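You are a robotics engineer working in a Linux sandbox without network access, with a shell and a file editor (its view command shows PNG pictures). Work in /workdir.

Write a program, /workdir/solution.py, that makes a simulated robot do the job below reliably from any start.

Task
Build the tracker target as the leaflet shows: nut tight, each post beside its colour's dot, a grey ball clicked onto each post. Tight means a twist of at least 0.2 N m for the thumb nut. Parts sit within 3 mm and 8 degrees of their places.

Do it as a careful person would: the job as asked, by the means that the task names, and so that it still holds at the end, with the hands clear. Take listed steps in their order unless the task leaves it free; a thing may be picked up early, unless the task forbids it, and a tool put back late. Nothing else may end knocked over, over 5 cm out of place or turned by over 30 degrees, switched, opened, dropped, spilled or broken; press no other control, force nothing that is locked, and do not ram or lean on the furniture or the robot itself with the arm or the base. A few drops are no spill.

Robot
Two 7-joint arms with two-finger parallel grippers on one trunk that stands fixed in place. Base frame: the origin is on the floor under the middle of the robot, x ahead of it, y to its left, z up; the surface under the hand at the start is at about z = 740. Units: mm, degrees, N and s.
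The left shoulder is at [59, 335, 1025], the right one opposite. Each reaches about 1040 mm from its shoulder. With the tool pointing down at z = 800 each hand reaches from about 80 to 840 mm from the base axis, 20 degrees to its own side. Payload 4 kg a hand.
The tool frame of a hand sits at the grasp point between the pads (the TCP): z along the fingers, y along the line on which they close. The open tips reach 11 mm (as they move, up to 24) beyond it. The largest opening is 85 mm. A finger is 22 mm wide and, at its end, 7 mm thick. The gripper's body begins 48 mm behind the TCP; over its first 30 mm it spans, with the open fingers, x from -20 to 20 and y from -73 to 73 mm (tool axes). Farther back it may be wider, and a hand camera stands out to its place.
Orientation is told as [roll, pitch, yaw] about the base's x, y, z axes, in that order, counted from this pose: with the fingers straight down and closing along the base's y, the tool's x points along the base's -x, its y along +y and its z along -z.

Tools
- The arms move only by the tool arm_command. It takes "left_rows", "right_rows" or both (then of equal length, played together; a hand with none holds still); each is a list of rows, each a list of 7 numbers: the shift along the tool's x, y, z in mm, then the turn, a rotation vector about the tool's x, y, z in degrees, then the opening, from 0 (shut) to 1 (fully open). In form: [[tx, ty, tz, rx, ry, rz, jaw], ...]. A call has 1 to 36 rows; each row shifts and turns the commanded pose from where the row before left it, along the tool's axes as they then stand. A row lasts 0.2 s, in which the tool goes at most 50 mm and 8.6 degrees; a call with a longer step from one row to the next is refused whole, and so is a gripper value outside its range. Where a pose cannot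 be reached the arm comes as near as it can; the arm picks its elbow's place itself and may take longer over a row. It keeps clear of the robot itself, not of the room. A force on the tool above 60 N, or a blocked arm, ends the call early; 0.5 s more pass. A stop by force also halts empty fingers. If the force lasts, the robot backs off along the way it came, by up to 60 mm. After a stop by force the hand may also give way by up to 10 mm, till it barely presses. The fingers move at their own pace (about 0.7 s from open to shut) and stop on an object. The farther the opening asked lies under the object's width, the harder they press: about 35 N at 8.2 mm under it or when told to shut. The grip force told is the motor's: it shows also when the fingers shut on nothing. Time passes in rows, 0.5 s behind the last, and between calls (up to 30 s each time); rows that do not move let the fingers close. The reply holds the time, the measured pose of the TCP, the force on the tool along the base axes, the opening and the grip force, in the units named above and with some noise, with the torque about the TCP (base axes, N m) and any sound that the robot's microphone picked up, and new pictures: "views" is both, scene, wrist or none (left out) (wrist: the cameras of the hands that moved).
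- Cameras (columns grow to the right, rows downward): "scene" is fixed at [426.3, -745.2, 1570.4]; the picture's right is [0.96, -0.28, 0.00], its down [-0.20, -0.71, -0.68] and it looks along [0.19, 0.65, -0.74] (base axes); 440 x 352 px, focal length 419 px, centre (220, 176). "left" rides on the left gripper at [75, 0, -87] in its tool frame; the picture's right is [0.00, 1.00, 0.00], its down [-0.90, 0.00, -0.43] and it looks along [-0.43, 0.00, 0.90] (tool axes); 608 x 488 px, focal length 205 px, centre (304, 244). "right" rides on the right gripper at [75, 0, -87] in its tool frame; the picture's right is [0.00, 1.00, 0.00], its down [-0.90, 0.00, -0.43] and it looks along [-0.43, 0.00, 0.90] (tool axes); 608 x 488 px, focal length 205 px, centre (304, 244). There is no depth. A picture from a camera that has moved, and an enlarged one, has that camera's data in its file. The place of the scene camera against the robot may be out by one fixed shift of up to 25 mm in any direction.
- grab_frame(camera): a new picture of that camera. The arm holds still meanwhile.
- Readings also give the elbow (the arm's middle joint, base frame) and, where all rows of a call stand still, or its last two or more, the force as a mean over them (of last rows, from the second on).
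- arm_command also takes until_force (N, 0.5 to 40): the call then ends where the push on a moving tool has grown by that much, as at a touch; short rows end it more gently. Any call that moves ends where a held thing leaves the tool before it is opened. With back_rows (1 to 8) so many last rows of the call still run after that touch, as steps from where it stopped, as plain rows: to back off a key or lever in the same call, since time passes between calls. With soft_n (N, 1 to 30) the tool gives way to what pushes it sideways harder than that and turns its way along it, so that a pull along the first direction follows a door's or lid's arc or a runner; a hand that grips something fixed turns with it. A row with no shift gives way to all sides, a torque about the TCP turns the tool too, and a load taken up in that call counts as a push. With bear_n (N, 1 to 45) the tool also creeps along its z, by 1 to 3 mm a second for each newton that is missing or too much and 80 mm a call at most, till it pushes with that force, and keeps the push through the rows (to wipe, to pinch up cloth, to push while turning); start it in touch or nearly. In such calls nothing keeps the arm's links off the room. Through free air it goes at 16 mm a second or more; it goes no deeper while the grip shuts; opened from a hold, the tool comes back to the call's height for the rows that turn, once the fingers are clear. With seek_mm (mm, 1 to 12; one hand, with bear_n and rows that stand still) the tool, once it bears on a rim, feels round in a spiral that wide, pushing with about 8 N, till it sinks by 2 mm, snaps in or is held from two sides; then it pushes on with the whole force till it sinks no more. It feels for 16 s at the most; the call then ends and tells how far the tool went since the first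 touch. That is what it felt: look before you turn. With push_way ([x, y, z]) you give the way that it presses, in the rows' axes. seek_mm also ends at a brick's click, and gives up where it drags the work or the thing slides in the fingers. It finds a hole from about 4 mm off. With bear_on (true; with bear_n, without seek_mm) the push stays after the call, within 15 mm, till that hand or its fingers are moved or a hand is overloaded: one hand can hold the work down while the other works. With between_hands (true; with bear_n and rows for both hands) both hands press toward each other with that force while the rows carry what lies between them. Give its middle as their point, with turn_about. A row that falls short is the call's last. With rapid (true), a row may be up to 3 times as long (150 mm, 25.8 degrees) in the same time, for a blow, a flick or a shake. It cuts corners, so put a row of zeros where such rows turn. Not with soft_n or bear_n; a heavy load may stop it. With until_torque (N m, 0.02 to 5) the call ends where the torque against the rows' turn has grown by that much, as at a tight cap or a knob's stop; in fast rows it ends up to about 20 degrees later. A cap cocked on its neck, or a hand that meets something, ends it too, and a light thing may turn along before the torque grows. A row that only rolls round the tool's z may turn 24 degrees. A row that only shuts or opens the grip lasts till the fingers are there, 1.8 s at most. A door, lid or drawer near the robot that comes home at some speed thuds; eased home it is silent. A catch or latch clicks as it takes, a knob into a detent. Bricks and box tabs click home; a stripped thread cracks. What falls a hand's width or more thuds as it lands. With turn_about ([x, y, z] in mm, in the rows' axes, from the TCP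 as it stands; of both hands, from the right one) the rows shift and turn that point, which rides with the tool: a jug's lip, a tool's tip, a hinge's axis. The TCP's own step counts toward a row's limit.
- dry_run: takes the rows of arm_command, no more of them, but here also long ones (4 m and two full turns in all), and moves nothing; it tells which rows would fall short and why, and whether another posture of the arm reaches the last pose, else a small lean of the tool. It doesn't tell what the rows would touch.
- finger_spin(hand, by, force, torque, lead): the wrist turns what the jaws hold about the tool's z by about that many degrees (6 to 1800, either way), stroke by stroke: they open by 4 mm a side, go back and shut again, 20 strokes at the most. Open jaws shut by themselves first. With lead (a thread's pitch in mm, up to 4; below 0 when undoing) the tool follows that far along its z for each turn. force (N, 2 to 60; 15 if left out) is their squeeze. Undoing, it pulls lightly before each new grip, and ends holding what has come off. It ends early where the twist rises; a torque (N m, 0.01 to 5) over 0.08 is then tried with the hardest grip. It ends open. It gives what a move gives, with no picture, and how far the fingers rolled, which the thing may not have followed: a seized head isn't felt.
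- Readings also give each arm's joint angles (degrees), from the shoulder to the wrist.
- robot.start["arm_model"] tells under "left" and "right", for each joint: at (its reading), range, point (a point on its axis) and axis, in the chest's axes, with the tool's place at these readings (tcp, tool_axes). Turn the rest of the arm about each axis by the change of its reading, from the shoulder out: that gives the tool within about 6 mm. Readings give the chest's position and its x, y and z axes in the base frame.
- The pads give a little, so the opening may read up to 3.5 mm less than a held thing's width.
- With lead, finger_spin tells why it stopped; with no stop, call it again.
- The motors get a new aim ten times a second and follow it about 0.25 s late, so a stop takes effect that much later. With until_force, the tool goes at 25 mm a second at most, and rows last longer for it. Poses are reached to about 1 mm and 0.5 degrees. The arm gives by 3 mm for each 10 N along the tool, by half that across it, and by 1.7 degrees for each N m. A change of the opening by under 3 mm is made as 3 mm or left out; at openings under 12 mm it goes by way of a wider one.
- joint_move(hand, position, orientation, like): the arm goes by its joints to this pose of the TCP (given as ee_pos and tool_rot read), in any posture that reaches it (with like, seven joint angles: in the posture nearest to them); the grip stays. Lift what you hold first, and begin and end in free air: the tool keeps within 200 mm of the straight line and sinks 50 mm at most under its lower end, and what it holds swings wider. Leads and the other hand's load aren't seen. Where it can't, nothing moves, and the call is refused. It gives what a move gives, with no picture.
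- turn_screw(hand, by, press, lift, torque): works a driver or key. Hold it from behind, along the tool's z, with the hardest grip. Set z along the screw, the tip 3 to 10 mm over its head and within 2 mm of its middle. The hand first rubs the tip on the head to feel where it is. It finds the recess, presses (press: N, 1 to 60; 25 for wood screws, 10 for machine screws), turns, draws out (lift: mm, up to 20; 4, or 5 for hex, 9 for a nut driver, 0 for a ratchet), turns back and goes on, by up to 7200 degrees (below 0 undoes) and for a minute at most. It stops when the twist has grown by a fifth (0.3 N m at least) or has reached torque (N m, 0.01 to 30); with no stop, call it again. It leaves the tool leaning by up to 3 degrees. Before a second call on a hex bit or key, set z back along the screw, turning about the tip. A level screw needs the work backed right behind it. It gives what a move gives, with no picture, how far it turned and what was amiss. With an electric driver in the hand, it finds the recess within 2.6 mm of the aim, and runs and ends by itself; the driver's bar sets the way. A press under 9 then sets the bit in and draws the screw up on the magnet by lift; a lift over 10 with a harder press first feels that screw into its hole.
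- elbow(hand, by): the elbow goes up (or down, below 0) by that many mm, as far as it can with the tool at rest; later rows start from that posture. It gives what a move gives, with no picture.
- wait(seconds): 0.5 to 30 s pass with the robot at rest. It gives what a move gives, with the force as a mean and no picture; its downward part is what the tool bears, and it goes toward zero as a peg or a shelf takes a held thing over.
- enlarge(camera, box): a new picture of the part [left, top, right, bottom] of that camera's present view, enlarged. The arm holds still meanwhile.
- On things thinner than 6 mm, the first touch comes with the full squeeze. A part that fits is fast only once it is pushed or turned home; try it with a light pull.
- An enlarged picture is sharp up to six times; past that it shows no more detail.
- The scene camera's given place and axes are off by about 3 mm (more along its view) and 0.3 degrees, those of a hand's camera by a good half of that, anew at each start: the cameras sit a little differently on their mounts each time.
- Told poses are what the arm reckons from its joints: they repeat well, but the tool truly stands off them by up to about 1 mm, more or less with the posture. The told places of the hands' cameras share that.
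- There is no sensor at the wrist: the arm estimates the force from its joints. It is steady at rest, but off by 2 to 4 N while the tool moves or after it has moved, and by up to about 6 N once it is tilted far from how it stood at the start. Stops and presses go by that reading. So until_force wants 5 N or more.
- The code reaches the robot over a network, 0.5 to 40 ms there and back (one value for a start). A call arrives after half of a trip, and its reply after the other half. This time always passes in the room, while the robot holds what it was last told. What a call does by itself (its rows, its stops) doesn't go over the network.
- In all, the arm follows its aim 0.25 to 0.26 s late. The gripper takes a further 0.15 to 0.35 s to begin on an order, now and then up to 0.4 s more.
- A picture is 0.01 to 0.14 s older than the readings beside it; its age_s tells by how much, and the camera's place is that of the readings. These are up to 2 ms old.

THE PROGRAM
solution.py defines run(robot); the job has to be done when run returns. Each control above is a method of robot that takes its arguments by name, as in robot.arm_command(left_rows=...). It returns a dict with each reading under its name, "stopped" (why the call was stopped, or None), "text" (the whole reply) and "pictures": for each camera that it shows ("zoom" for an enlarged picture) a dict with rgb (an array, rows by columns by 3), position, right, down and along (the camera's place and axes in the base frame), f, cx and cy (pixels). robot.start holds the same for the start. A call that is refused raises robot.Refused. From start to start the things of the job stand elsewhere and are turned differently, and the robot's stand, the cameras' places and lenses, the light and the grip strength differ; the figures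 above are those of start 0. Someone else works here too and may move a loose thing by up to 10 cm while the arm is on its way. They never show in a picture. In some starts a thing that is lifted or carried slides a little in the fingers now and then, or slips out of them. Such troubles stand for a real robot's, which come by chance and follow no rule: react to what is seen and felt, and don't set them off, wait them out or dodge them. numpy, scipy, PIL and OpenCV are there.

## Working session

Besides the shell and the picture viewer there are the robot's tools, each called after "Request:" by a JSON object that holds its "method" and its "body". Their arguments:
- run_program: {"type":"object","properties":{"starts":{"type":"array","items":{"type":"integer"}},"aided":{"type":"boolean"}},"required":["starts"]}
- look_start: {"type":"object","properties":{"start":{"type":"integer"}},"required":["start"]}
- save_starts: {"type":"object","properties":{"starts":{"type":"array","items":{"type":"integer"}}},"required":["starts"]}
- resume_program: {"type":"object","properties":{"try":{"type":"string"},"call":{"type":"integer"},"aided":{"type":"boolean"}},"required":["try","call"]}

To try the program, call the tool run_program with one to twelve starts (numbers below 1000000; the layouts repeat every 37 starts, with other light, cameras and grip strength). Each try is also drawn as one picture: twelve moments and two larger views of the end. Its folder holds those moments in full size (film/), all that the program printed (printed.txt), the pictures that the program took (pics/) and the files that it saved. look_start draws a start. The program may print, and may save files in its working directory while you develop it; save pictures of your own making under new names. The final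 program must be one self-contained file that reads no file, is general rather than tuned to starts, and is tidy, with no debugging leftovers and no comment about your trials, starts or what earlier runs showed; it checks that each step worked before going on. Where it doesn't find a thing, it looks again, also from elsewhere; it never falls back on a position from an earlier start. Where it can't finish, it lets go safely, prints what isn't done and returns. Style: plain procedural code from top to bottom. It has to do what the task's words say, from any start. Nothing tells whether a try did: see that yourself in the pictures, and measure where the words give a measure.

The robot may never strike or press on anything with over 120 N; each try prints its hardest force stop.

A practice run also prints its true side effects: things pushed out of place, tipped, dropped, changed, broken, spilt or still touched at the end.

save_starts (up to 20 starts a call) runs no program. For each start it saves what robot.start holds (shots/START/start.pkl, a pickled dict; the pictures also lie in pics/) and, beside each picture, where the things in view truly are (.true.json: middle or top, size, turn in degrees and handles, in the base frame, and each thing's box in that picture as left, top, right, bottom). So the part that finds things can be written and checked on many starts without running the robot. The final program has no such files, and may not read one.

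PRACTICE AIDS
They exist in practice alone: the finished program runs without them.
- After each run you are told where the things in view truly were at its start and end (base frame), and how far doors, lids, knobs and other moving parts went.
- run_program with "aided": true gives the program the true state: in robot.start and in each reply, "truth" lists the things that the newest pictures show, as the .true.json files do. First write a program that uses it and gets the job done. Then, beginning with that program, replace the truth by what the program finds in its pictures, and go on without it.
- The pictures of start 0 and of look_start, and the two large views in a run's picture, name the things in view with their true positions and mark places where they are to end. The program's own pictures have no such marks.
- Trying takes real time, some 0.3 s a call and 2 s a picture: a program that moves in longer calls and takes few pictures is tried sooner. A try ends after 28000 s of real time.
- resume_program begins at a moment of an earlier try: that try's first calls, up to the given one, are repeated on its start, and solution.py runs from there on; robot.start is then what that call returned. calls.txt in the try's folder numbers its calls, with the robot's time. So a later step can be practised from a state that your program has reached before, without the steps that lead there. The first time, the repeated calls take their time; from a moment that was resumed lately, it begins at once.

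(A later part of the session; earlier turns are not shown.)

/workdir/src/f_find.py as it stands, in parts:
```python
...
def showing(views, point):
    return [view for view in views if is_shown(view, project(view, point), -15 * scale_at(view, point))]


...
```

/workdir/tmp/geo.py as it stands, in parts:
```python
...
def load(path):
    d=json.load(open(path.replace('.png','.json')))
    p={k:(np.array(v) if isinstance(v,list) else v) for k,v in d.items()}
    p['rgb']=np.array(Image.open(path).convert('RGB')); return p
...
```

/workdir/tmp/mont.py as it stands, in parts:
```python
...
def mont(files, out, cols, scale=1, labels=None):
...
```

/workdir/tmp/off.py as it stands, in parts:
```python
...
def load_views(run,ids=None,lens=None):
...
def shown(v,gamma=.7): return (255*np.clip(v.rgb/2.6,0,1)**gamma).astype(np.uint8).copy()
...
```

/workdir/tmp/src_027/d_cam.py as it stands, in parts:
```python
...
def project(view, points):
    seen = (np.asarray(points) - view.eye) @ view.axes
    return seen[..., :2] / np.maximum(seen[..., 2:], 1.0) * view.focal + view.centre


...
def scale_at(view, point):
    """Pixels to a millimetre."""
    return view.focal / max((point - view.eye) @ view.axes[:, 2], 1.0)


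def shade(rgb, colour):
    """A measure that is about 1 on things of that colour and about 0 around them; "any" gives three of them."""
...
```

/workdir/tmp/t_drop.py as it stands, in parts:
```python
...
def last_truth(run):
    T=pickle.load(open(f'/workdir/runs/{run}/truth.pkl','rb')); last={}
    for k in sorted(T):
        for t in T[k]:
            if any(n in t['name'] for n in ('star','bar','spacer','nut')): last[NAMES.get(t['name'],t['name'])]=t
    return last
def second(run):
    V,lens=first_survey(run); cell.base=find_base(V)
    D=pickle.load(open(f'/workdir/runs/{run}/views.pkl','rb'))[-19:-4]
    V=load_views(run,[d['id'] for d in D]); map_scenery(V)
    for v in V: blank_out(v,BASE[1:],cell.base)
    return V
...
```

```bash
cd /workdir; cat src/h_look.py src/i_work.py
```

```text
# ---------------------------------------------------------------- looking

WIDE_BOX, FINGER_BOX = (144, 40, 464, 297), (194, 220, 414, 396)


def scan_table(shift):
    """Pictures of the whole table from a grid of places, moved by `shift`; each hand takes its own side."""
    views = []
    for hand, side in SIDE.items():
        park(other_hand(hand))
        arm, fingers = cell.arms[hand], []
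        arm.opening = FULL_OPENING
        rows = [(430, 0), (530, 16), (610, 32)]
        for column, y in enumerate((480, 240, 0)[:3 if side < 0 else 2]):
            for x, tilt in rows[::-1] if column % 2 else rows:
                travel(hand, (np.array([x, side * y, 975.0]) + shift, tool_axes(0, tilt)))
                views.append(snap(hand, WIDE_BOX))
                if not arm.lens.any() and tilt == 16:
                    fingers.append(snap(hand, FINGER_BOX))
        if fingers:
            calibrate(hand, fingers)
            for view in views:
                view.eye = view.eye + view.tool[1] @ arm.lens * (view.hand == hand)
    return views


def other_hand(hand):
    return "left" if hand == "right" else "right"


def blank_out_built(view):
    blank_out(view, BASE[1:], cell.base)
    for part in cell.parts:
        if part.built:
            blank_out(view, part.kind.shapes, part.pose)


def move_target(before, after):
    """Notes that the base, with all that is built on it, has gone from one pose to another."""
    change = compose(after, inverse(before))
    log('target', placed(cell.base[0], change) - cell.base[0], turn_of(change[1]))
    cell.base = compose(change, cell.base)
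    for part in cell.parts:
        if part.built:
            part.pose = compose(change, part.pose)


def is_clear(sighting, share):
    """Whether so much of a part's outline was seen; a frame is vouched for by its dots, and needs less."""
    return sighting.hits > 12 and sighting.share > share * (0.7 if sighting.kind.family == "frame" else 1)


def survey():
    """Finds the base, the scenery and all loose parts anew."""
    cell.surveys += 1
    views = scan_table(np.array([(0, 0, 0), (25, 70, 15), (-15, -70, 30)][(cell.surveys - 1) % 3]))
    base = find_base(views)
    if cell.base is None:
        if base is None:
            raise Trouble("the base is not to be seen")
        cell.base, cell.home = base, base[0]
    if base and (length(base[0] - cell.base[0]) > 5 or length(turn_of(base[1] @ cell.base[1].T)) > 5):
        move_target(cell.base, base)
    map_scenery(views)
    follow_target("right")
    for view in views:
        blank_out_built(view)
    loose = [part for part in cell.parts if not part.built]
    sightings = [seen for seen in sight_parts(views, [part.kind for part in loose]) if is_clear(seen, 0.52)]
    for part in loose:
        seen = next((seen for seen in sightings if seen.kind is part.kind), None)
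        sightings = [other for other in sightings if other is not seen]
        part.pose = seen and seen.pose
    log('survey', [(p.kind.name, p.pose and np.round(p.pose[0]).tolist(), p.pose and is_upright(p.pose)) for p in loose])
    cell.stale = False


def look_around(hand):
    """Makes sure that bare table doesn't show where a loose part should be."""
    view = snap(hand, (64, 30, 544, 415))
    for part in cell.parts:
        if part.pose and not part.built:
            middles = np.array([piece.mean(0) for piece in pieces_of(part.kind.shapes, part.pose)])
            if bare_table([view], middles).mean() > 0.6 and fit_part([view], part.kind, part.pose, 3).share < 0.3:
                raise Trouble(f"the {part.kind.name} has left its place")


def look_closely(hand, part):
    """Measures a loose part's pose from the hand above it."""
    kind = part.kind
    view = snap_around(hand, np.vstack(pieces_of(kind.shapes, part.pose)), 22)
    blank_out_built(view)
    sightings = [fit_part([view], kind, part.pose, 4)]
    if kind.family != "frame":
        sightings += [seen for seen in sight_parts([view], [kind])
                      if length(middle_of(kind, seen.pose) - middle_of(kind, part.pose)) < 20]
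    seen = max(sightings, key=merit)
    log('close', view.id, kind.name, seen.pose[0], seen.pose[0] - part.pose[0], is_upright(seen.pose), np.array([s.share for s in sightings]))
    DBG(view, shapes_of(kind, seen.pose), seen.pose)
    if not is_clear(seen, 0.4):
        raise Trouble(f"the {kind.name} is not where it was seen")
    part.pose = fit_part([view], kind, seen.pose, 1.5).pose


def load_pose(hand):
    return compose(tool_pose(hand), cell.arms[hand].hold)


def look_at_load(hand):
    """Measures how the part sits between the pads, where it may have slid or tipped; tells whether that worked."""
    arm = cell.arms[hand]
    kind = arm.load.kind
    view = in_tool(snap_around(hand, np.vstack(pieces_of(kind.shapes, load_pose(hand))), 12))
    blank_out(view, pad_shapes(view.opening)[::2], (np.zeros(3), np.eye(3)))
    shapes, end_on = colourless(kind.shapes), arm.hold[1][0, 2] > 0.5
    if kind.family == "post" and not end_on:
        shapes[:2] = kind.shapes[0], solid(kind.shapes[1].points)
    down, grip = -UP @ view.tool[1], placed([0, 0, kind.grip], arm.hold)
    moves = freedom([*0.7 * np.eye(3), 1.5 * down], [[0, 1.5, 0], 1.5 * arm.hold[1][:, 2] * (kind.family == "frame")])
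    hops = [np.array([*slide * down, 0, tip, 0]) for slide in (0, 4, 8, -7) for tip in (0, 8, -8) if slide or tip]
    result = search(view, shapes, arm.hold, moves, 3, grip, hops)
    log('load', view.id, kind.name, result.share, tool_pose(hand)[1] @ (placed([0, 0, kind.grip], result.pose) - grip), turn_of(result.pose[1] @ arm.hold[1].T))
    DBG(view, shapes, result.pose)
    if result.share > 0.3:
        arm.hold = result.pose
    return result.share > 0.3


def measure(hand, shapes, pose, moves, pivot, spin=0):
    """Fits a piece of the target in a new picture, leaving out what is built above it; it may have spun so far."""
    view = snap_around(hand, np.vstack(pieces_of(shapes, pose)), 12)
    for part in cell.parts:
        if part.built and part.pose[0][2] > pose[0][2] + 1:
            blank_out(view, part.kind.shapes, part.pose)
    hops = [sign * hop for hop in [*on_floor(4, spin), *on_floor(0, 2 * spin)[2:]] for sign in (1, -1)]
    result = search(view, shapes, pose, moves, 4, pivot, hops)
    log('measure', view.id, result.share, result.hits, result.pose[0] - pose[0], turn_of(result.pose[1] @ pose[1].T))
    DBG(view, shapes, result.pose)
    return result


def look_at_seat(hand, step):
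    """The step's seat as it is seen from where the hand is now."""
    seat = seat_of(step)
    if step.onto is None:
        shapes, pose, moves = BASE, cell.base, on_floor(2, 0.2)
    else:
        shapes, pose, moves = step.onto.kind.shapes, step.onto.part.pose, on_floor(2, 1.5 * (step.kind is NUT))
    if step.kind.family == "post":
        first = 1 + 3 * int(np.argmin([length(socket - step.seat) for _, socket in step.onto.kind.seats]))
        shapes = shapes[first:first + 3] + [mark(ring(3.2, SOCKET_HEIGHT - 1.7, step.seat), "dark")]
    if step.kind is BALL:
        moves = freedom(2 * np.eye(3)[:2], np.eye(3)[:2])
    result = measure(hand, shapes, pose, moves, seat[0])
    if result.share < 0.3:
        raise Trouble(f"the seat for the {step.kind.name} is not to be seen")
    return placed(step.seat, result.pose), seat[1]


def go_to_view(hand, place, aside):
    travel(hand, (np.array([place[0] - 70, place[1] + aside, 965]), tool_axes(0, 12)))


def find_on_seat(hand, kind, seat):
    """The pose of a part on this seat, or None; looks from where the hand is, then from other sides."""
    keyed = kind.family == "frame"
    for aside in (None, 30, -30, 70, -70):
        if aside:
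            go_to_view(hand, seat[0], aside)
        result = measure(hand, kind.shapes, seat, on_floor(2, 1.5 * keyed), seat[0], 5 * keyed)
        if result.share > 0.33 and length(result.pose[0] - seat[0]) < 7:
            return result.pose
    return None


def follow_target(hand):
    """Measures by the star whether the base has turned or slid a little, and then how the bar stands over it."""
    for frame in [part for part in cell.parts if part.kind.family == "frame" and part.built]:
        go_to_view(hand, cell.base[0], 0)
        result = measure(hand, frame.kind.shapes, frame.pose, on_floor(3, 3), frame.pose[0], 6)
        if result.share > 0.4:
            pose = result.pose if length(result.pose[0] - frame.pose[0]) > 5 else (frame.pose[0], result.pose[1])
            if frame.kind is STAR:
                move_target(frame.pose, pose)
            frame.pose = pose
# ---------------------------------------------------------------- the work

# For each family: the force to lower it with, and the height above its seat under which it has gone on.
FEEL = {"spacer": (12, 5), "frame": (12, 5), "nut": (7, 8), "post": (7, 3.5), "ball": (7, 3.5)}
AIMS = ((0, 0), (0, 0), (1.3, 0), (-1.3, 0), (0, 1.2), (0, -1.2))       # ahead and aside of the seat as it is seen
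TIGHT, NUT_SQUEEZE = 0.2, 31.0     # the twist in N m that the nut must bear, and the squeeze in N to turn it with


def list_steps():
    """The leaflet's steps in order. Each names a kind of part, what it goes onto, its seat there and how deep."""
    def step(name, kind, onto, seat, depth):
        return SimpleNamespace(name=name, kind=kind, onto=onto, seat=np.array(seat, float), depth=depth, part=None)

    stack, z = {}, BASE_TOP
    for kind in (SHORT_SPACER, STAR, LONG_SPACER, BAR):
        stack[kind.name] = step(f"{kind.name} on the stem", kind, None, z * UP, STEM_TOP - z)
        z += kind.height
    nut = step("thumb nut tight", NUT, stack[BAR.name], BAR.height * UP, STEM_TOP - z)
    posts = [step(f"{colour} post on the {frame.name}", POSTS[colour], stack[frame.name], socket - 10 * UP, 10)
             for frame in (STAR, BAR) for colour, socket in frame.seats]
    balls = [step(f"ball on the {post.name}", BALL, post, (post.kind.height - 6) * UP, 6) for post in posts]
    return [*stack.values(), nut, *posts, *balls]


def seat_of(step):
    return compose(step.onto.part.pose if step.onto else cell.base, (step.seat, np.eye(3)))


def close_on(hand, tool, width, name):
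    """Comes down on a thing from above and shuts the fingers on it."""
    play(hand, [raised(tool, 30)], rest=2)
    settle(hand, raised(tool, 30))
    if play(hand, [tool], 5, until_force=8)["stopped"]:
        play(hand, [raised(tool, HOVER)])
        raise Trouble(f"the fingers met something on their way to the {name}")
    closed_to = set_opening(hand, 0)
    if not -5 < closed_to - width < 2:
        let_go(hand)
        raise Trouble(f"the fingers closed to {closed_to} mm instead of on the {name}")


def reach_over(hand, tool, width, gap):
    park(other_hand(hand))
    untangle(hand)
    arm = cell.arms[hand]
    arm.held_width = width
    arm.opening = arm.release = width + 2 * gap
    travel(hand, raised(tool, HOVER))


def pick_up(move):
    """Takes the part as planned; gives False, with nothing touched, if a close look calls for a new plan."""
    hand, part = move.hand, move.part
    arm, planned = cell.arms[hand], compose(part.pose, move.grip)
    reach_over(hand, planned, move.width, move.play)
    look_around(hand)
    look_closely(hand, part)
    tool = compose(part.pose, move.grip)
    if length(tool[0] - planned[0]) > 8 or length(turn_of(tool[1] @ planned[1].T)) > 12 or np.isinf(
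            pose_cost(hand, tool, move.width, room_without(part), HOVER, move.play)):
        return False
    close_on(hand, tool, move.width, part.kind.name)
    arm.load, arm.hold, arm.origin, part.pose = part, compose(inverse(tool_pose(hand)), part.pose), part.pose, None
    arm.hold[0][1] = inverse(move.grip)[0][1]
    play(hand, [raised(tool, 14)], 4, rest=0)
    play(hand, [raised(tool, HOVER)], 12)
    check_load(hand)
    return True


def shift_target(move):
    hand, planned = move.hand, cell.base
    reach_over(hand, compose(planned, move.grip), move.width, PLAY)
    close_on(hand, compose(planned, move.grip), move.width, "target")
    play(hand, [compose(pose, move.grip) for pose in move.path], 6)
    move_target(planned, move.path[-1])
    let_go(hand)


def holding_at(hand, pose):
    """The tool's pose that puts its load at `pose`."""
    return compose(pose, inverse(cell.arms[hand].hold))


def let_go(hand):
    arm = cell.arms[hand]
    arm.load = None
    set_opening(hand, arm.release)
    play(hand, [raised(arm.aim, 20)], 7, rest=0)
    play(hand, [within_reach(hand, raised(arm.aim, HOVER - 20))], 12)


def set_down(hand, pose):
    part = cell.arms[hand].load
    travel(hand, holding_at(hand, raised(pose, 25)))
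    look_at_load(hand)
    play(hand, [holding_at(hand, raised(pose, 14))], rest=2)
    settle(hand, holding_at(hand, raised(pose, 14)))
    feel_down(hand, 18, 5)
    check_load(hand)
    part.pose = pose
    let_go(hand)


def hover_near(hand, step, seat):
    """Brings the load near its seat, held back where there is room so that the camera sees past it."""
    part = cell.arms[hand].load
    room = room_without(part)
    for back, up in ((18, 14), (9, 26), (0, 40), (0, 14)):
        place, axes = holding_at(hand, raised(seat, step.depth + up))
        tool = place - back * along(heading_and_tilt(axes)[0]), axes
        if pose_cost(hand, tool, part.kind.width, room, 0) < np.inf:
            break
    travel(hand, tool)


def clicks_on(hand):
    """Pushes the ball home; tells whether it was heard to snap."""
    return any("snap" in feel_down(hand, 3, force)["text"] for force in (18, 26))


def bring_home(hand, step, spin):
    """Lowers the load onto its seat, and looks and aims anew till it goes on. Gives the seat as it was seen."""
    arm, kind = cell.arms[hand], step.kind
    force, slack = FEEL[kind.family]
    for ahead, aside in AIMS:
        hover_near(hand, step, spun(seat_of(step), spin))
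        if not look_at_load(hand):
            raise Trouble(f"the {kind.name} doesn't sit in the fingers as it should")
        seat = look_at_seat(hand, step)
        heading = heading_and_tilt(tool_pose(hand)[1])[0]
        tool = holding_at(hand, spun((seat[0] + ahead * along(heading) + aside * along(heading + 90), seat[1]), spin))
        if np.isinf(pose_cost(hand, raised(tool, 3), kind.width, [(obstacles(), np.inf)], 0)):
            raise Trouble(f"the {kind.name} has slid too far in the fingers")
        play(hand, [raised(tool, step.depth + 14)], 8, rest=0)
        play(hand, [raised(tool, step.depth + 3)], 4, rest=2)
        settle(hand, raised(tool, step.depth + 3))
        log('over', load_pose(hand)[0] - seat[0])
        feel_down(hand, step.depth + 6, force, 2 if step.depth < 15 else 4)
        check_load(hand)
        log('down', load_pose(hand)[0] - seat[0])
        if load_pose(hand)[0][2] - seat[0][2] < slack and (kind is not BALL or clicks_on(hand)):
            return seat
        log('RETRY')
        play(hand, [raised(tool, step.depth + 14)], 5)
    raise Trouble(f"the {kind.name} doesn't go onto its seat")


def twist(hand, opening, by, **options):
    """Grips the nut anew with the wrist in the middle of its range, turns it slowly on, and opens."""
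    place, axes = cell.arms[hand].aim = tool_pose(hand)
    back = wrap(heading_and_tilt(axes)[0] - arm_bearing(hand, (place, axes))) - by / 2
    play(hand, [(place, axes @ turn([0, 0, back * share])) for share in (0.5, 1)])
    set_opening(hand, opening)
    log('grip', cell.reading[hand + "_grasp_force"])
    stopped = play(hand, [(place, axes @ turn([0, 0, back + angle])) for angle in range(3, by + 1, 3)], **options)["stopped"]
    set_opening(hand, NUT.width + 2 * PLAY)
    log('twist', stopped)
    return stopped


def nut_opening(hand):
    """The opening to ask for so that the pads press on the nut as they should, or else as hard as they can."""
    for under in range(6, 12):
        set_opening(hand, NUT.width - under)
        squeeze = cell.reading[hand + "_grasp_force"]
        set_opening(hand, NUT.width + 2 * PLAY)
        if squeeze > NUT_SQUEEZE:
            return NUT.width - under
    return 0


def tighten(hand):
    """Spins the nut down its thread, turns it on till the pads slip, and tests twice that it bears the twist.

    The squeeze is kept so low that the pads slip before the loose base turns along.
    """
    arm = cell.arms[hand]
    arm.load, arm.opening = None, NUT.width + 2 * PLAY
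    for _ in range(15):
        if order("finger_spin", hand=hand, by=1500, force=15, torque=TIGHT, lead=0.75)["stopped"]:
            arm.aim = tool_pose(hand)
            opening = nut_opening(hand)
            for _ in range(2):
                twist(hand, opening, 90)
            if all(twist(hand, opening, 45, until_torque=TIGHT) for _ in range(2)):
                return True
    return False


def put_on(move, step):
    """Seats the load; it counts as on if it is seen there, or if it was felt to go on and lies nowhere else."""
    hand, kind = move.hand, step.kind
    seat = bring_home(hand, step, turn_of(move.goal[1] @ seat_of(step)[1].T)[2])
    holds = kind is not NUT or tighten(hand)
    let_go(hand)
    if not holds:
        raise Trouble("the nut doesn't come tight")
    seen = find_on_seat(hand, kind, seat)
    if seen is None:
        survey()
    step.part = next((part for part in cell.parts if part.kind is kind and part.pose is None), None)
    if step.part is None:
        raise Trouble(f"the {kind.name} has come off its seat")
    step.part.pose, step.part.built = (seat_of(step)[0], (seen or seat)[1]), True
    if kind is NUT:
        follow_target(hand)


def empty_hands():
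    """Puts what a hand still holds back where it came from."""
    for hand, arm in cell.arms.items():
        if arm.load:
            set_down(hand, arm.origin)


def do_step(step):
    """Works at one step, surveying the table anew after each trouble, till it is done or seems hopeless."""
    for _ in range(12):
        try:
            empty_hands()
            if cell.stale:
                survey()
            move = choose_move(step)
            log('PLAN', step.name, move.aim, move.hand, move.cost, *(heading_and_tilt((cell.base if move.aim == 'shift' else move.part.pose)[1] @ move.grip[1])), *([move.path[-1][0], len(move.path)] if move.aim == 'shift' else [move.part.pose[0], move.goal[0]]))
            if move.aim == "shift":
                shift_target(move)
                cell.stale = True
            elif pick_up(move):
                if move.aim == "seat":
                    put_on(move, step)
                else:
                    set_down(move.hand, move.goal)
                    cell.stale = move.aim == "rescue"
        except Trouble as trouble:
            log('TROUBLE', trouble)
            print(f"{step.name}: {trouble}")
            cell.stale = True
        if step.part:
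            return True
    return False


def inspect(steps):
    """Looks at each ball once more; one that is missing, and its post if that is missing too, is to be done again."""
    park("left")
    go_to_view("right", cell.base[0], 0)
    for ball in [step for step in steps if step.kind is BALL]:
        for step in (ball, ball.onto):
            if find_on_seat("right", step.kind, step.part.pose):
                break
            print(f"{step.name}: it is no longer on its seat")
            step.part.built, step.part.pose, cell.stale = False, None, True
            step.part = None


def run(robot):
    cell.robot, cell.reading = robot, robot.start
    cell.arms = {hand: measure_arm(hand) for hand in SIDE}
    cell.parts = [SimpleNamespace(kind=kind, pose=None, built=False) for kind in STOCK]
    cell.base, cell.floor, cell.surveys, cell.stale = None, None, 0, True
    steps = list_steps()
    try:
        for hand in SIDE:
            swing_to(hand, rest_pose(hand))
        for _ in range(3):
            if all(step.part for step in steps) or not all(do_step(step) for step in steps if not step.part):
                break
            inspect(steps)
        empty_hands()
        for hand in SIDE:
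            park(hand)
    except Trouble as trouble:
        print(trouble)
    undone = [step.name for step in steps if not step.part]
    print("Not done: " + "; ".join(undone) if undone else "The tracker target is built.")
```

```bash
cd /workdir; tmp/mk.sh; cat tmp/devlog.py; cat tmp/t_drop.py; cat tmp/surv.py; cat tmp/off.py; cat tmp/drop3.py; cat tmp/drop_lib.py
```

```text
1591 solution.py

import pickle, time
LOG = open('log.txt', 'w')
def log(*a): print(*[np.round(v,2).tolist() if isinstance(v,(np.ndarray,float,np.floating)) else v for v in a], file=LOG, flush=True)
VIEWS = []
_order = order
NCALL = [0]
TRUTH = {}
def order(name, **a):
    NCALL[0] += 1
    r = _order(name, **a)
    if r.get('truth'): TRUTH[NCALL[0]] = r['truth']; pickle.dump(TRUTH, open('truth.pkl', 'wb'))
    if name != 'enlarge':
        h = a.get('hand') or ('left' if 'left_rows' in a else 'right')
        c = cell.reading
        hd, tl = heading_and_tilt(tool_pose(h)[1])
        extra = {k: v for k, v in a.items() if 'rows' not in k and k not in ('hand', 'like', 'position', 'orientation')}
        note = [l for l in r['text'].split('\n') if not l.startswith(('time', 'left_', 'right_', 'chest', 'left joints allow', 'right joints allow'))]
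        if r['stopped']: note = ['STOP:' + str(r['stopped'])] + [l for l in note if str(r['stopped']) not in l]
        if 'push_way' in extra: extra['push_way'] = 1
        log(' ', NCALL[0], name[:5], h[0], c['time'], c[h+'_ee_pos'], round(float(wrap(hd)),1), round(float(tl),1), 'F', c[h+'_force'], 'w', c[h+'_width'], c[h+'_grasp_force'], [int(j) for j in c[h+'_joint angles']], extra or '', note or '')
    return r
_make_view = make_view
def make_view(hand, picture):
    v = _make_view(hand, picture)
    v.id = NCALL[0]
    VIEWS.append(dict(id=NCALL[0], hand=hand, pic={k: x for k, x in picture.items() if k != 'rgb'}, reading={k: x for k, x in cell.reading.items() if k not in ('pictures', 'text', 'arm_model')}, lens=cell.arms[hand].lens.copy()))
    pickle.dump(VIEWS, open('views.pkl', 'wb'))
    return v

FITS = []
def DBG(view, shapes, pose):
    FITS.append(dict(id=view.id, shapes=shapes, pose=pose, eye=view.eye, axes=view.axes, hidden=np.packbits(view.hidden)))
    pickle.dump(FITS, open('fits.pkl', 'wb'))
exec(open('/workdir/tmp/off.py').read())
import time
_log=log; log=lambda *a:None
def last_truth(run):
    T=pickle.load(open(f'/workdir/runs/{run}/truth.pkl','rb')); last={}
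    for k in sorted(T):
        for t in T[k]:
            if any(n in t['name'] for n in ('star','bar','spacer','nut')): last[NAMES.get(t['name'],t['name'])]=t
    return last
def second(run):
    V,lens=first_survey(run); cell.base=find_base(V)
    D=pickle.load(open(f'/workdir/runs/{run}/views.pkl','rb'))[-19:-4]
    V=load_views(run,[d['id'] for d in D]); map_scenery(V)
    for v in V: blank_out(v,BASE[1:],cell.base)
    return V
if __name__=='__main__':
  for run in sys.argv[1:]:
    V=second(run); t0=time.time(); S=sight_parts(V,STOCK); T=last_truth(run); _log(run,time.time()-t0,len(V))
    for s in S:
        if s.kind.name in T:
            t=T[s.kind.name]; _log('  ',s.kind.name,s.share,s.hits,placed([0,0,s.kind.height/2],s.pose).round(),np.degrees(np.arccos(min(1,s.pose[1][2,2]))),'true',t['centre'],t['tilt'])
    _log('  ',[(s.kind.name[:4],round(float(s.share),2)) for s in S if s.kind.name not in T])
exec(open('/workdir/tmp/off.py').read())
import time,re
_log=log; log=lambda *a:None
def surveys(run):
    """ids of the views of each survey"""
    D=pickle.load(open(f'/workdir/runs/{run}/views.pkl','rb')); ids=[d['id'] for d in D if abs(d['pic']['f']/D[0]['pic']['f']-1)<.12 and d['reading'][d['hand']+'_width']>80 and d['reading'][d['hand']+'_ee_pos'][2]>960]
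    return [ids[i:i+15] for i in range(0,len(ids)-14,15)]
def truth_at(run,i):
    T=pickle.load(open(f'/workdir/runs/{run}/truth.pkl','rb')); last={}
    for k in sorted(T):
        if k<=i:
            for t in T[k]:
                if any(n in t['name'] for n in ('star','bar','spacer','nut')): last[NAMES.get(t['name'],t['name'])]=t
    return last
def state(run,k,nbuilt):
    V,lens=first_survey(run); cell.base=find_base(V)
    cell.reading=pickle.load(open(f"/workdir/shots/{int(run.split('start')[1])%37}/start.pkl",'rb'))
    arms={h:measure_arm(h) for h in SIDE}
    V=load_views(run,surveys(run)[k]); cell.base=find_base(V) or cell.base; map_scenery(V); cell.arms=arms
    cell.parts=[SimpleNamespace(kind=kind,pose=None,built=False) for kind in STOCK]; steps=list_steps()
    for s in steps[:nbuilt]:
        s.part=next(p for p in cell.parts if p.kind is s.kind and not p.built); s.part.pose=seat_of(s); s.part.built=True
    for v in V: blank_out_built(v)
    return V,steps
import sys,glob,pickle,os; sys.path.insert(0,'/workdir/tmp')
from PIL import Image
from mont import mont
from truth import truth
for f in sorted(glob.glob('/workdir/src/[a-y]_*.py')): exec(compile(open(f).read(),f,'exec'),globals())
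def log(*a): print(*[np.round(v,2).tolist() if isinstance(v,(np.ndarray,float,np.floating)) else v for v in a])
def load_views(run,ids=None,lens=None):
    V=pickle.load(open(f'/workdir/runs/{run}/views.pkl','rb'))
    F=sorted(glob.glob(f'/workdir/runs/{run}/pics/*_zoom.png'),key=lambda f:int(os.path.basename(f).split('_')[0]))
    cell.arms={h:SimpleNamespace(lens=np.zeros(3),gains=None,load=None,opening=85.) for h in SIDE}
    out=[]
    for d,f in zip(V,F):
        if ids is not None and d['id'] not in ids: continue
        cell.reading=d['reading']; cell.arms[d['hand']].lens=d['lens'] if lens is None else lens[d['hand']]
        raw=np.array(Image.open(f).convert('RGB'))
        v=make_view(d['hand'],dict(d['pic'],rgb=raw)); v.id=d['id']; v.hand=d['hand']; v.raw=raw; v.file=f
        out.append(v)
    return out
def shown(v,gamma=.7): return (255*np.clip(v.rgb/2.6,0,1)**gamma).astype(np.uint8).copy()
def draw(im,v,pts,col=(255,0,255)):
    u=cv2.convexHull(np.clip(project(v,pts),-5000,5000).astype(np.float32)); cv2.polylines(im,[(u*16).astype(np.int32)],True,col,1,cv2.LINE_AA,4)
NAMES={'four-armed star':'star','two-armed bar':'bar','long post':'green post','medium post':'blue post','short post':'red post','marker ball':'ball'}
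KINDS={k.name:k for k in STOCK}
def load_old(run):
    dd=pickle.load(open(f'/workdir/runs/{run}/data.pkl','rb'))
    cell.arms={h:SimpleNamespace(lens=np.zeros(3),gains=None,load=None,opening=85.) for h in SIDE}
    def mk(d):
        h=d['hand']; p=d['pic']; A=np.column_stack([p['right'],p['down'],p['along']])@LENS_AXES.T
        cell.reading={h+'_ee_pos':np.array(p['position'])-A@LENS,h+'_tool_rot':Rotation.from_matrix(A@READ_ZERO).as_euler('xyz',degrees=True),h+'_width':d['width']}
        v=make_view(h,p); v.hand=h; v.tag=d['tag']; return v
    for h in SIDE:
        r=calibrate(h,[mk(d) for d in dd['D'] if d['tag']=='fingers' and d['hand']==h]); log(run,h,cell.arms[h].lens,r.share)
    return [mk(d) for d in dd['D']],dd['T']
def overlay(v,shapes,pose,span=1,crop=None,up=1):
    im=shown(v,.6)
    if up>1: im=cv2.resize(im,None,fx=up,fy=up,interpolation=cv2.INTER_CUBIC)
    P,N,G,C=find_edges(v,shapes,pose,span); G=np.where(C>.2,G,np.nan); U=project(v,P); f=lambda u:tuple(int(x) for x in ((u+.5)*up-.5)*16)
    for u,n,g in zip(U,N,G):
        cv2.circle(im,f(u),14,(255,0,255),-1,cv2.LINE_AA,4)
        if np.isfinite(g): cv2.circle(im,f(u+g*n),14,(255,255,0),-1,cv2.LINE_AA,4)
    im=Image.fromarray(im)
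    if crop:
        a=np.vstack([project(v,placed(s.points,pose)) for s in shapes]); c=(a.min(0)+a.max(0))/2*up; r=np.ptp(a,axis=0).max()*up*.6
        im=im.crop([int(x) for x in (*(c-r),*(c+r))]).resize((crop,crop),Image.LANCZOS)
    return im
def residuals(views,shapes,pose,span=1):
    out=[]
    for s in shapes:
        if not s.colour: continue
        sh=[SimpleNamespace(**{**vars(o),'colour':o.colour if o is s else None}) for o in shapes]
        g=np.concatenate([np.where(e[3]>.2,e[2],np.nan)/scale_at(v,pose[0]) for v in views for e in [find_edges(v,sh,pose,span)]])
        out.append(f'{s.colour}:{np.nanmedian(g):.2f}({np.isfinite(g).sum()}/{len(g)})' if np.isfinite(g).any() else s.colour+':-')
    return ' '.join(out)
from scipy.optimize import least_squares
def parfit(items,make,x0,spans=(4,2,1,.7)):
    """items: list of (view,pose); each gets its own xy+yaw. make(x)->shapes"""
    x0=np.array(x0,float); n=len(x0); x=x0.copy(); poses=[p for v,p in items]
    for span in spans:
        sh=make(x); obs=[]
        for k,(v,_) in enumerate(items):
            poses[k]=fit([v],sh,poses[k],on_floor(3,3),span).pose
            for i,s in enumerate(sh):
                if not s.colour: continue
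                one=[SimpleNamespace(**{**vars(o),'colour':o.colour if o is s else None}) for o in sh]
                P,N,G,C=find_edges(v,one,poses[k],span); ok=C>.2
                if ok.any(): obs.append((k,i,N[ok],(project(v,P[ok])*N[ok]).sum(1)+G[ok]))
        def res(y):
            sh=make(y[:n]); q=y[n:].reshape(-1,3)
            ps=[(p[0]+[a[0],a[1],0],turn(a[2]*UP)@p[1]) for p,a in zip(poses,q)]
            return np.concatenate([((project(items[k][0],placed(sh[i].points,ps[k]))@N.T).max(0)-t)/1.0 for k,i,N,t in obs]+[(y[:n]-x0)*.05,y[n:]*.05])
        s=least_squares(res,np.r_[x,np.zeros(3*len(items))],loss='cauchy',f_scale=1.0,max_nfev=12); x=s.x[:n]
    return x,poses,np.median(abs(s.fun))
def survey_views(run):
    V=load_views(run); lens={}
    for h in SIDE:
        cell.arms[h].lens=np.zeros(3); calibrate(h,[v for v in V if v.focal>500 and v.hand==h]); lens[h]=cell.arms[h].lens
    return load_views(run,lens=lens)
def show_fits(run,ids=None,out='/workdir/tmp/a.png',cols=4,scale=.65,raw=False):
    V={v.id:v for v in load_views(run,ids=ids)}; ims=[]; lab=[]
    F={f['id']:f for f in pickle.load(open(f'/workdir/runs/{run}/fits.pkl','rb'))}
    for i,v in V.items():
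        if i in F and not raw:
            f=F[i]; v.eye,v.axes=f['eye'],f['axes']; v.hidden=np.unpackbits(f['hidden']).reshape(v.hidden.shape)
            im=overlay(v,f['shapes'],f['pose'],.8)
        else: im=Image.fromarray(shown(v,.6))
        ims.append(im); lab.append(i)
    mont(ims,out,cols,scale,lab)

def first_survey(run):
    D=pickle.load(open(f'/workdir/runs/{run}/views.pkl','rb'))[:17]; ids=[d['id'] for d in D]
    V=load_views(run,ids); lens={}
    for h in SIDE:
        cell.arms[h].lens=np.zeros(3); calibrate(h,[v for v in V if v.focal>500 and v.hand==h]); lens[h]=cell.arms[h].lens
    return [v for v in load_views(run,ids,lens=lens) if v.focal<500],lens

def begin(robot):
    cell.robot, cell.reading = robot, robot.start
    cell.arms = {hand: measure_arm(hand) for hand in SIDE}
    cell.parts = [SimpleNamespace(kind=kind, pose=None, built=False) for kind in STOCK]
    cell.base, cell.floor, cell.surveys, cell.stale = None, None, 0, True
    for hand in SIDE: swing_to(hand, rest_pose(hand))
    survey()
def drop1(kind, where, tip, height, k=0, yaw=0):
    part = [p for p in cell.parts if p.kind is kind and p.pose and not p.built and is_upright(p.pose)][0]
    spot = np.array(where, float) if where is not None else free_spots(part)[k]
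    hand = 'left' if part.pose[0][1] > 0 else 'right'
    room = room_without(part)
    cands = [(pose_cost(hand, gripping(kind, part.pose, h, t), kind.width, room, HOVER) + abs(t - (50 if tip else 5)) / 20, h, t) for t in range(0, 55, 5)
             for h in (bearing(part.pose[1][:, 0]) + np.arange(22.5, 360, 45) if kind.family == 'frame' else range(-180, 180, 15))]
    c, h, t = min(cands)
    if not pick_up(SimpleNamespace(hand=hand, part=part, grip=compose(inverse(part.pose), gripping(kind, part.pose, h, t)), width=kind.width, play=PLAY)): raise Trouble('replan')
    arm = cell.arms[hand]
    if strain(hand, (spot + 40 * UP, tool_axes(bearing(spot - arm.shoulder), t - tip))) == np.inf: log('UNREACH')
    axes = tool_axes((bearing(spot - arm.shoulder) if kind.family != 'frame' else h) + yaw, t - tip)
    travel(hand, (spot + height * UP - axes @ middle_of(kind, arm.hold), axes))
    arm.load = None; set_opening(hand, 60); play(hand, [raised(arm.aim, 60)])
    cell.floor = np.maximum(cell.floor, height_map([placed(lathe((30, 0), (30, 20)), (spot, np.eye(3)))]))
    log('DROPPED', kind.name, spot)
def drop(*args, **kw):
    for _ in range(2):
        try: return drop1(*args, **kw)
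        except Exception as e:
            log('FAILED', args[0].name, repr(e))
            for h, a in cell.arms.items():
                if a.load: a.load = None; set_opening(h, 60); return
            survey()
def wide():
    survey()
    for y in (-250, -100, 50, 200):
        h = 'left' if y > 0 else 'right'; park(other_hand(h)); travel(h, (np.array([480, y, 900.]), tool_axes(0, 5))); snap(h, (64, 30, 544, 415))
def run(robot):
    begin(robot)
    b = cell.base[0]; rng = np.random.default_rng(int(b[0] + b[1] + 1000))
    free = sorted([h for h in cell.holes if not any(p.pose and length(p.pose[0] - h) < 8 for p in cell.parts)], key=lambda h: h[1])
    log(free)
    drop(SHORT_SPACER, np.array([*(free[0][:2] + [-6, -12]), 740]), 0, 48)
    drop(LONG_SPACER, np.array([*(free[-1][:2] + [-3, 10]), 740]), 70, 42)
    drop(BALL, b + [-20, -35, 0], 0, 45)
    drop(BALL, b + [30, -30, 0], 60, 50)
    drop(POSTS['green'], b + [-58, 20, 0], 80, 40)
    drop(BAR, b + [-150, -120, 0], 115, 62)
    wide()

def begin(robot):
    cell.robot, cell.reading = robot, robot.start
    cell.arms = {hand: measure_arm(hand) for hand in SIDE}
    cell.parts = [SimpleNamespace(kind=kind, pose=None, built=False) for kind in STOCK]
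    cell.base, cell.floor, cell.surveys, cell.stale = None, None, 0, True
    for hand in SIDE: swing_to(hand, rest_pose(hand))
    survey()
def drop1(kind, where, tip, height, k=0, yaw=0):
    part = [p for p in cell.parts if p.kind is kind and p.pose and not p.built and is_upright(p.pose)][0]
    spot = np.array(where, float) if where is not None else free_spots(part)[k]
    hand = 'left' if part.pose[0][1] > 0 else 'right'
    room = room_without(part)
    cands = [(pose_cost(hand, gripping(kind, part.pose, h, t), kind.width, room, HOVER) + abs(t - (50 if tip else 5)) / 20, h, t) for t in range(0, 55, 5)
             for h in (bearing(part.pose[1][:, 0]) + np.arange(22.5, 360, 45) if kind.family == 'frame' else range(-180, 180, 15))]
    c, h, t = min(cands)
    if not pick_up(SimpleNamespace(hand=hand, part=part, grip=compose(inverse(part.pose), gripping(kind, part.pose, h, t)), width=kind.width, play=PLAY)): raise Trouble('replan')
    arm = cell.arms[hand]
    if strain(hand, (spot + 40 * UP, tool_axes(bearing(spot - arm.shoulder), t - tip))) == np.inf: log('UNREACH')
    axes = tool_axes((bearing(spot - arm.shoulder) if kind.family != 'frame' else h) + yaw, t - tip)
    travel(hand, (spot + height * UP - axes @ middle_of(kind, arm.hold), axes))
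    arm.load = None; set_opening(hand, 60); play(hand, [raised(arm.aim, 60)])
    cell.floor = np.maximum(cell.floor, height_map([placed(lathe((30, 0), (30, 20)), (spot, np.eye(3)))]))
    log('DROPPED', kind.name, spot)
def drop(*args, **kw):
    for _ in range(2):
        try: return drop1(*args, **kw)
        except Exception as e:
            log('FAILED', args[0].name, repr(e))
            for h, a in cell.arms.items():
                if a.load: a.load = None; set_opening(h, 60); return
            survey()
def wide():
    survey()
    for y in (-250, -100, 50, 200):
        h = 'left' if y > 0 else 'right'; park(other_hand(h)); travel(h, (np.array([480, y, 900.]), tool_axes(0, 5))); snap(h, (64, 30, 544, 415))
```

```bash
cd /workdir; cat > tmp/v31.py <<'E'
exec(open('/workdir/tmp/t_drop.py').read().split("if __name__")[0])
ims=[];lab=[]
for run in ['031_start20','031_start21','031_start23','031_start25']:
    D=pickle.load(open(f'/workdir/runs/{run}/views.pkl','rb'))[-4:]
    V=load_views(run,[d['id'] for d in D])
    for v in V[:3]+V[3:]:
        ims.append(Image.fromarray(shown(v,.6))); lab.append(f'{run[-2:]} {v.id}')
mont(ims,'/workdir/tmp/a.png',4,.75,lab)
E
python tmp/v31.py; python tmp/t_drop.py 031_start20 031_start21 031_start23 031_start25
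```

```text
031_start20 5.65 15
   thumb nut 0.96 151.16 [556.0, -328.0, 748.0] 0.0 true [555.0, -329.0, 747.0] 0
   bar 0.95 186.95 [408.0, -328.0, 748.0] 0.0 true [407.0, -326.0, 748.0] 0
   star 0.91 903.04 [739.0, 107.0, 748.0] 0.0 true [742.0, 103.0, 748.0] 0
   short spacer 0.84 105.49 [524.0, 98.0, 764.0] 0.0 true [525.0, 97.0, 764.0] 0
   long spacer 0.85 101.63 [512.0, -64.0, 751.0] 90.0 true [513.0, -65.0, 750.0] 90
   short spacer 0.39 60.27 [618.0, -168.0, 767.0] 90.0 true [525.0, 97.0, 764.0] 0
   short spacer 0.31 37.78 [556.0, -179.0, 766.0] 0.0 true [525.0, 97.0, 764.0] 0
   [('blue', 0.79), ('ball', 0.93), ('ball', 0.92), ('blue', 0.76), ('gree', 0.75), ('ball', 0.89), ('gree', 0.94), ('red ', 0.84), ('red ', 0.81), ('ball', 0.8), ('ball', 0.7), ('ball', 0.42), ('ball', 0.45)]
031_start21 4.66 15
   bar 0.97 403.52 [472.0, -150.0, 748.0] 0.0 true [476.0, -149.0, 748.0] 0
   star 0.91 765.14 [810.0, 170.0, 748.0] 0.0 true [809.0, 169.0, 748.0] 0
   thumb nut 0.91 136.66 [770.0, -72.0, 748.0] 0.0 true [771.0, -72.0, 747.0] 0
   short spacer 0.89 166.17 [617.0, 185.0, 764.0] 0.0 true [619.0, 185.0, 764.0] 0
   short spacer 0.33 43.17 [705.0, -74.0, 766.0] 0.0 true [619.0, 185.0, 764.0] 0
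   short spacer 0.32 33.03 [645.0, -77.0, 766.0] 0.0 true [619.0, 185.0, 764.0] 0
   [('blue', 0.9), ('blue', 0.86), ('gree', 0.85), ('ball', 0.96), ('ball', 0.95), ('ball', 0.94), ('red ', 0.92), ('red ', 0.89), ('gree', 0.93), ('ball', 0.87)]
031_start23 6.66 15
   thumb nut 0.96 156.14 [545.0, -194.0, 748.0] 0.0 true [546.0, -194.0, 747.0] 0
   star 0.9 357.09 [856.0, 119.0, 748.0] 0.0 true [856.0, 121.0, 748.0] 0
   bar 0.9 249.31 [331.0, -231.0, 748.0] 0.0 true [335.0, -232.0, 748.0] 0
   long spacer 0.89 81.17 [612.0, -555.0, 751.0] 90.0 true [614.0, -555.0, 750.0] 90
   long spacer 0.73 7.99 [235.0, 88.0, 751.0] 90.0 true [614.0, -555.0, 750.0] 90
   long spacer 0.7 6.99 [234.0, -84.0, 751.0] 90.0 true [614.0, -555.0, 750.0] 90
   long spacer 0.7 6.99 [236.0, 252.0, 751.0] 90.0 true [614.0, -555.0, 750.0] 90
   long spacer 0.55 10.48 [235.0, -270.0, 751.0] 90.0 true [614.0, -555.0, 750.0] 90
   long spacer 0.33 5.24 [1039.0, -414.0, 755.0] 0.0 true [614.0, -555.0, 750.0] 90
   long spacer 0.31 5.85 [238.0, -481.0, 751.0] 90.0 true [614.0, -555.0, 750.0] 90
   [('blue', 0.9), ('blue', 0.87), ('ball', 0.95), ('ball', 0.93), ('ball', 0.93), ('ball', 0.87), ('gree', 0.71), ('gree', 0.91), ('ball', 0.85), ('red ', 0.8), ('red ', 0.8), ('ball', 0.61), ('ball', 0.49), ('ball', 0.31)]
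031_start25 6.52 15
   thumb nut 0.97 147.17 [519.0, -146.0, 748.0] 0.0 true [520.0, -146.0, 747.0] 0
   star 0.96 817.33 [759.0, 278.0, 748.0] 0.0 true [762.0, 279.0, 748.0] 0
   long spacer 0.92 89.34 [542.0, 421.0, 751.0] 90.0 true [543.0, 421.0, 750.0] 90
   [('blue', 0.84), ('blue', 0.8), ('gree', 0.79), ('ball', 0.91), ('ball', 0.95), ('ball', 0.94), ('ball', 0.93), ('red ', 0.84), ('ball', 0.84), ('ball', 0.83), ('gree', 0.97), ('red ', 0.75), ('ball', 0.34)]
```

View /workdir/tmp/a.png

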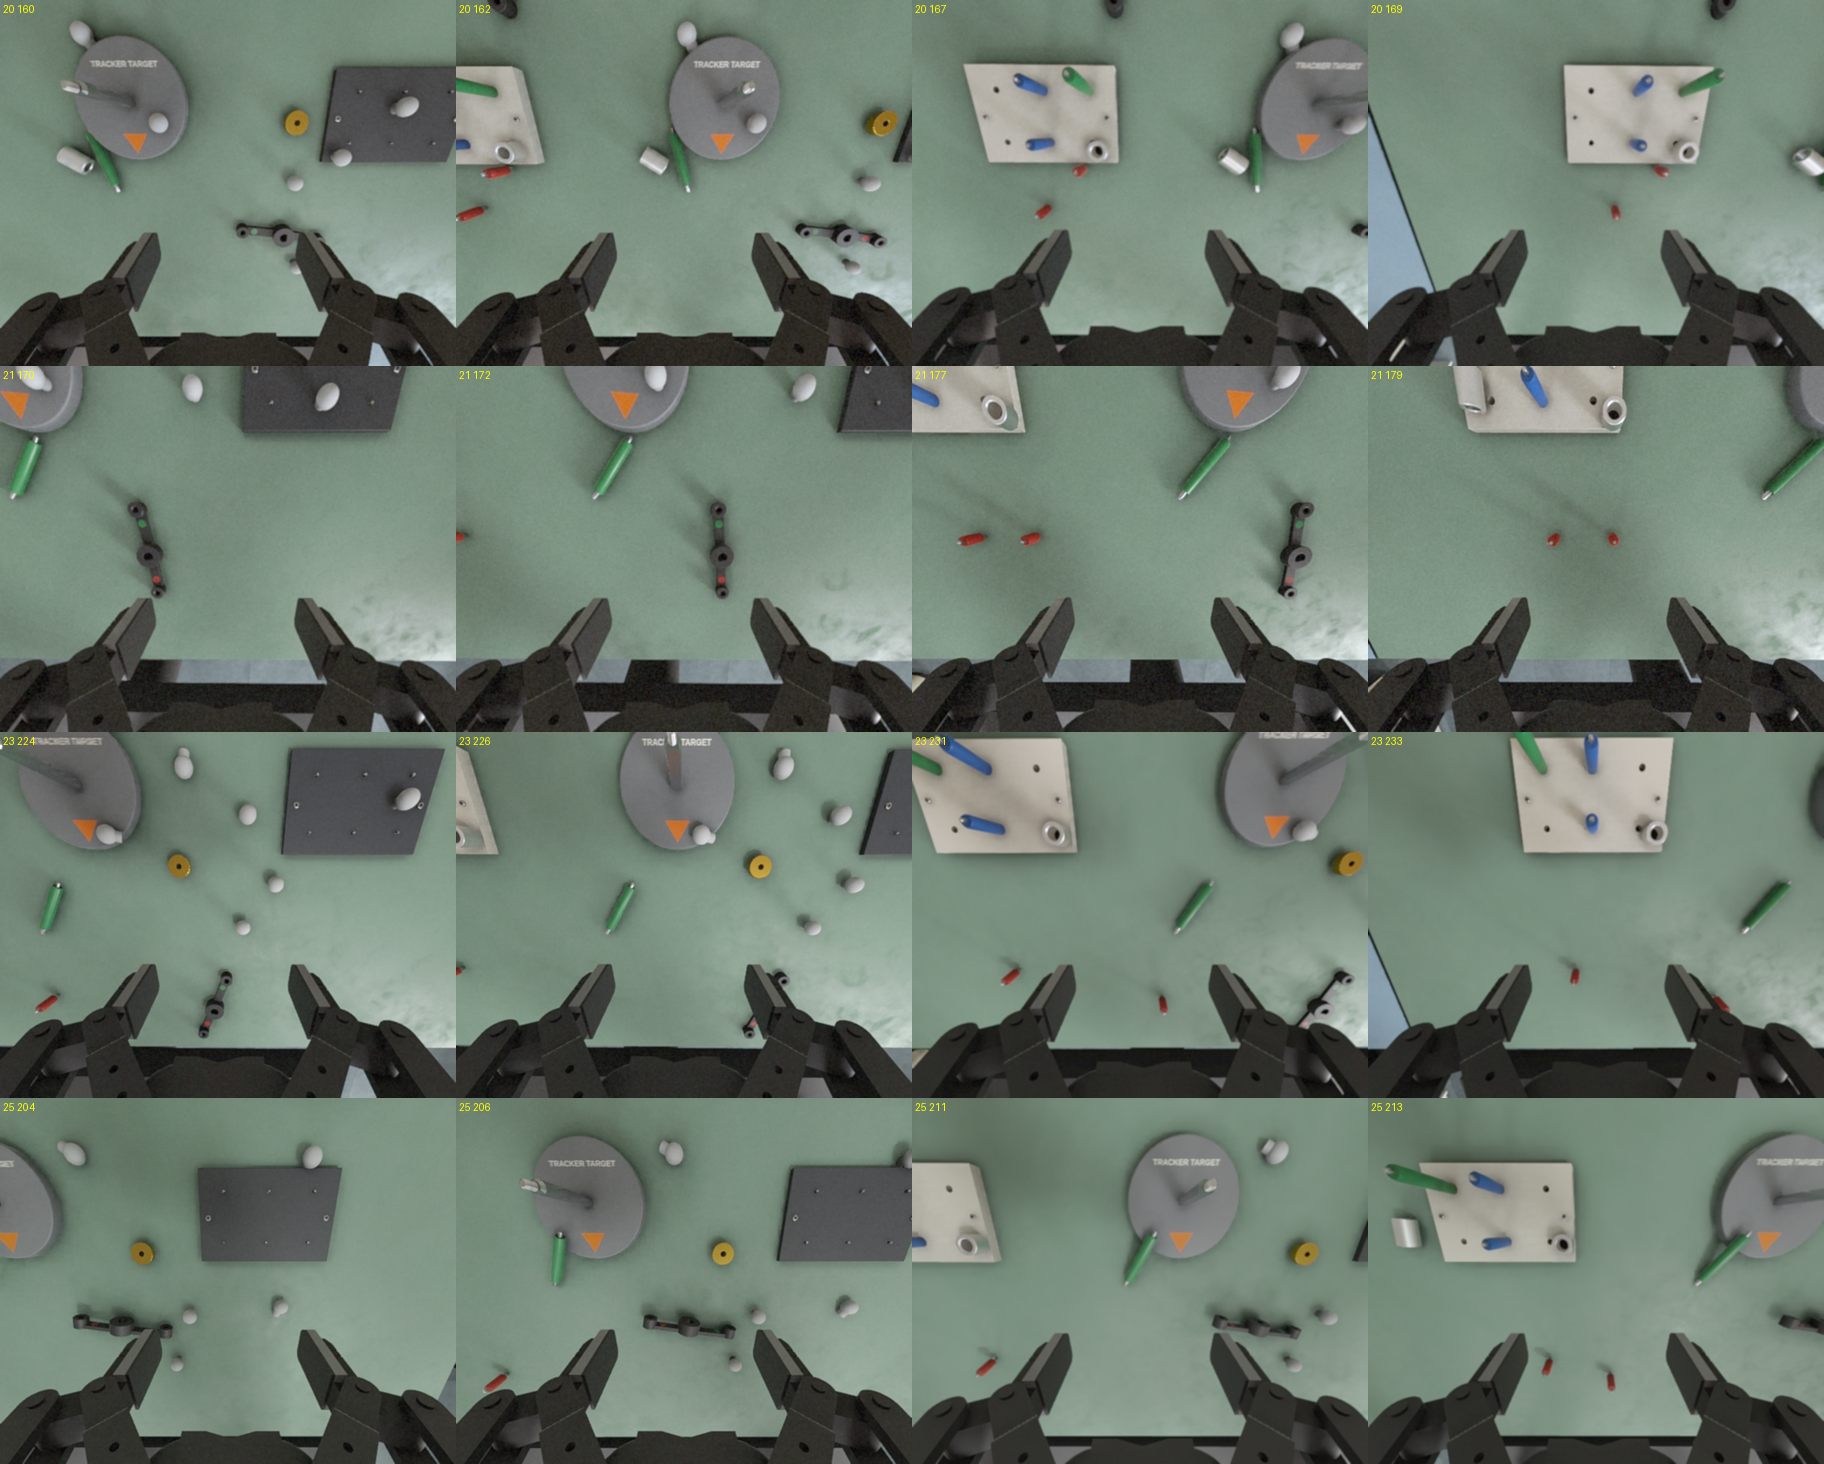

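```bash
cd /workdir; cat > tmp/v31b.py <<'E'
exec(open('/workdir/tmp/t_drop.py').read().split("if __name__")[0])
ims=[];lab=[]
for run,pt in [('031_start20',(555,-178,768)),('031_start21',(680,-70,768)),('031_start23',(578,-123,764)),('031_start21',(637,319,765)),('031_start25',(520,200,764)),('029_start19',None)][:5]:
    V=second(run)
    if run=='031_start25': pt=last_truth(run)['short spacer']['centre']
    pt=np.array(pt,float)
    for v in sorted(showing(V,pt),key=lambda v:-scale_at(v,pt))[:2]:
        c=project(v,pt); r=75*scale_at(v,pt); box=[int(x) for x in (*(c-r),*(c+r))]
        g=shade(v.rgb,'grey'); 
        ims.append(Image.fromarray(shown(v,.6)).crop(box).resize((300,300))); lab.append(run[-2:])
        cm=cv2.applyColorMap((np.clip(g/2.5,0,1)*255).astype(np.uint8),cv2.COLORMAP_TURBO)[...,::-1]
        ims.append(Image.fromarray(np.ascontiguousarray(cm)).crop(box).resize((300,300))); lab.append('grey/2.5')
        g=shade(v.rgb,'light'); cm=cv2.applyColorMap((np.clip(g/2.5,0,1)*255).astype(np.uint8),cv2.COLORMAP_TURBO)[...,::-1]
        ims.append(Image.fromarray(np.ascontiguousarray(cm)).crop(box).resize((300,300))); lab.append('light/2.5')
mont(ims,'/workdir/tmp/a.png',6,.9,lab)
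E
python tmp/v31b.py
```

```text
(no output)
```

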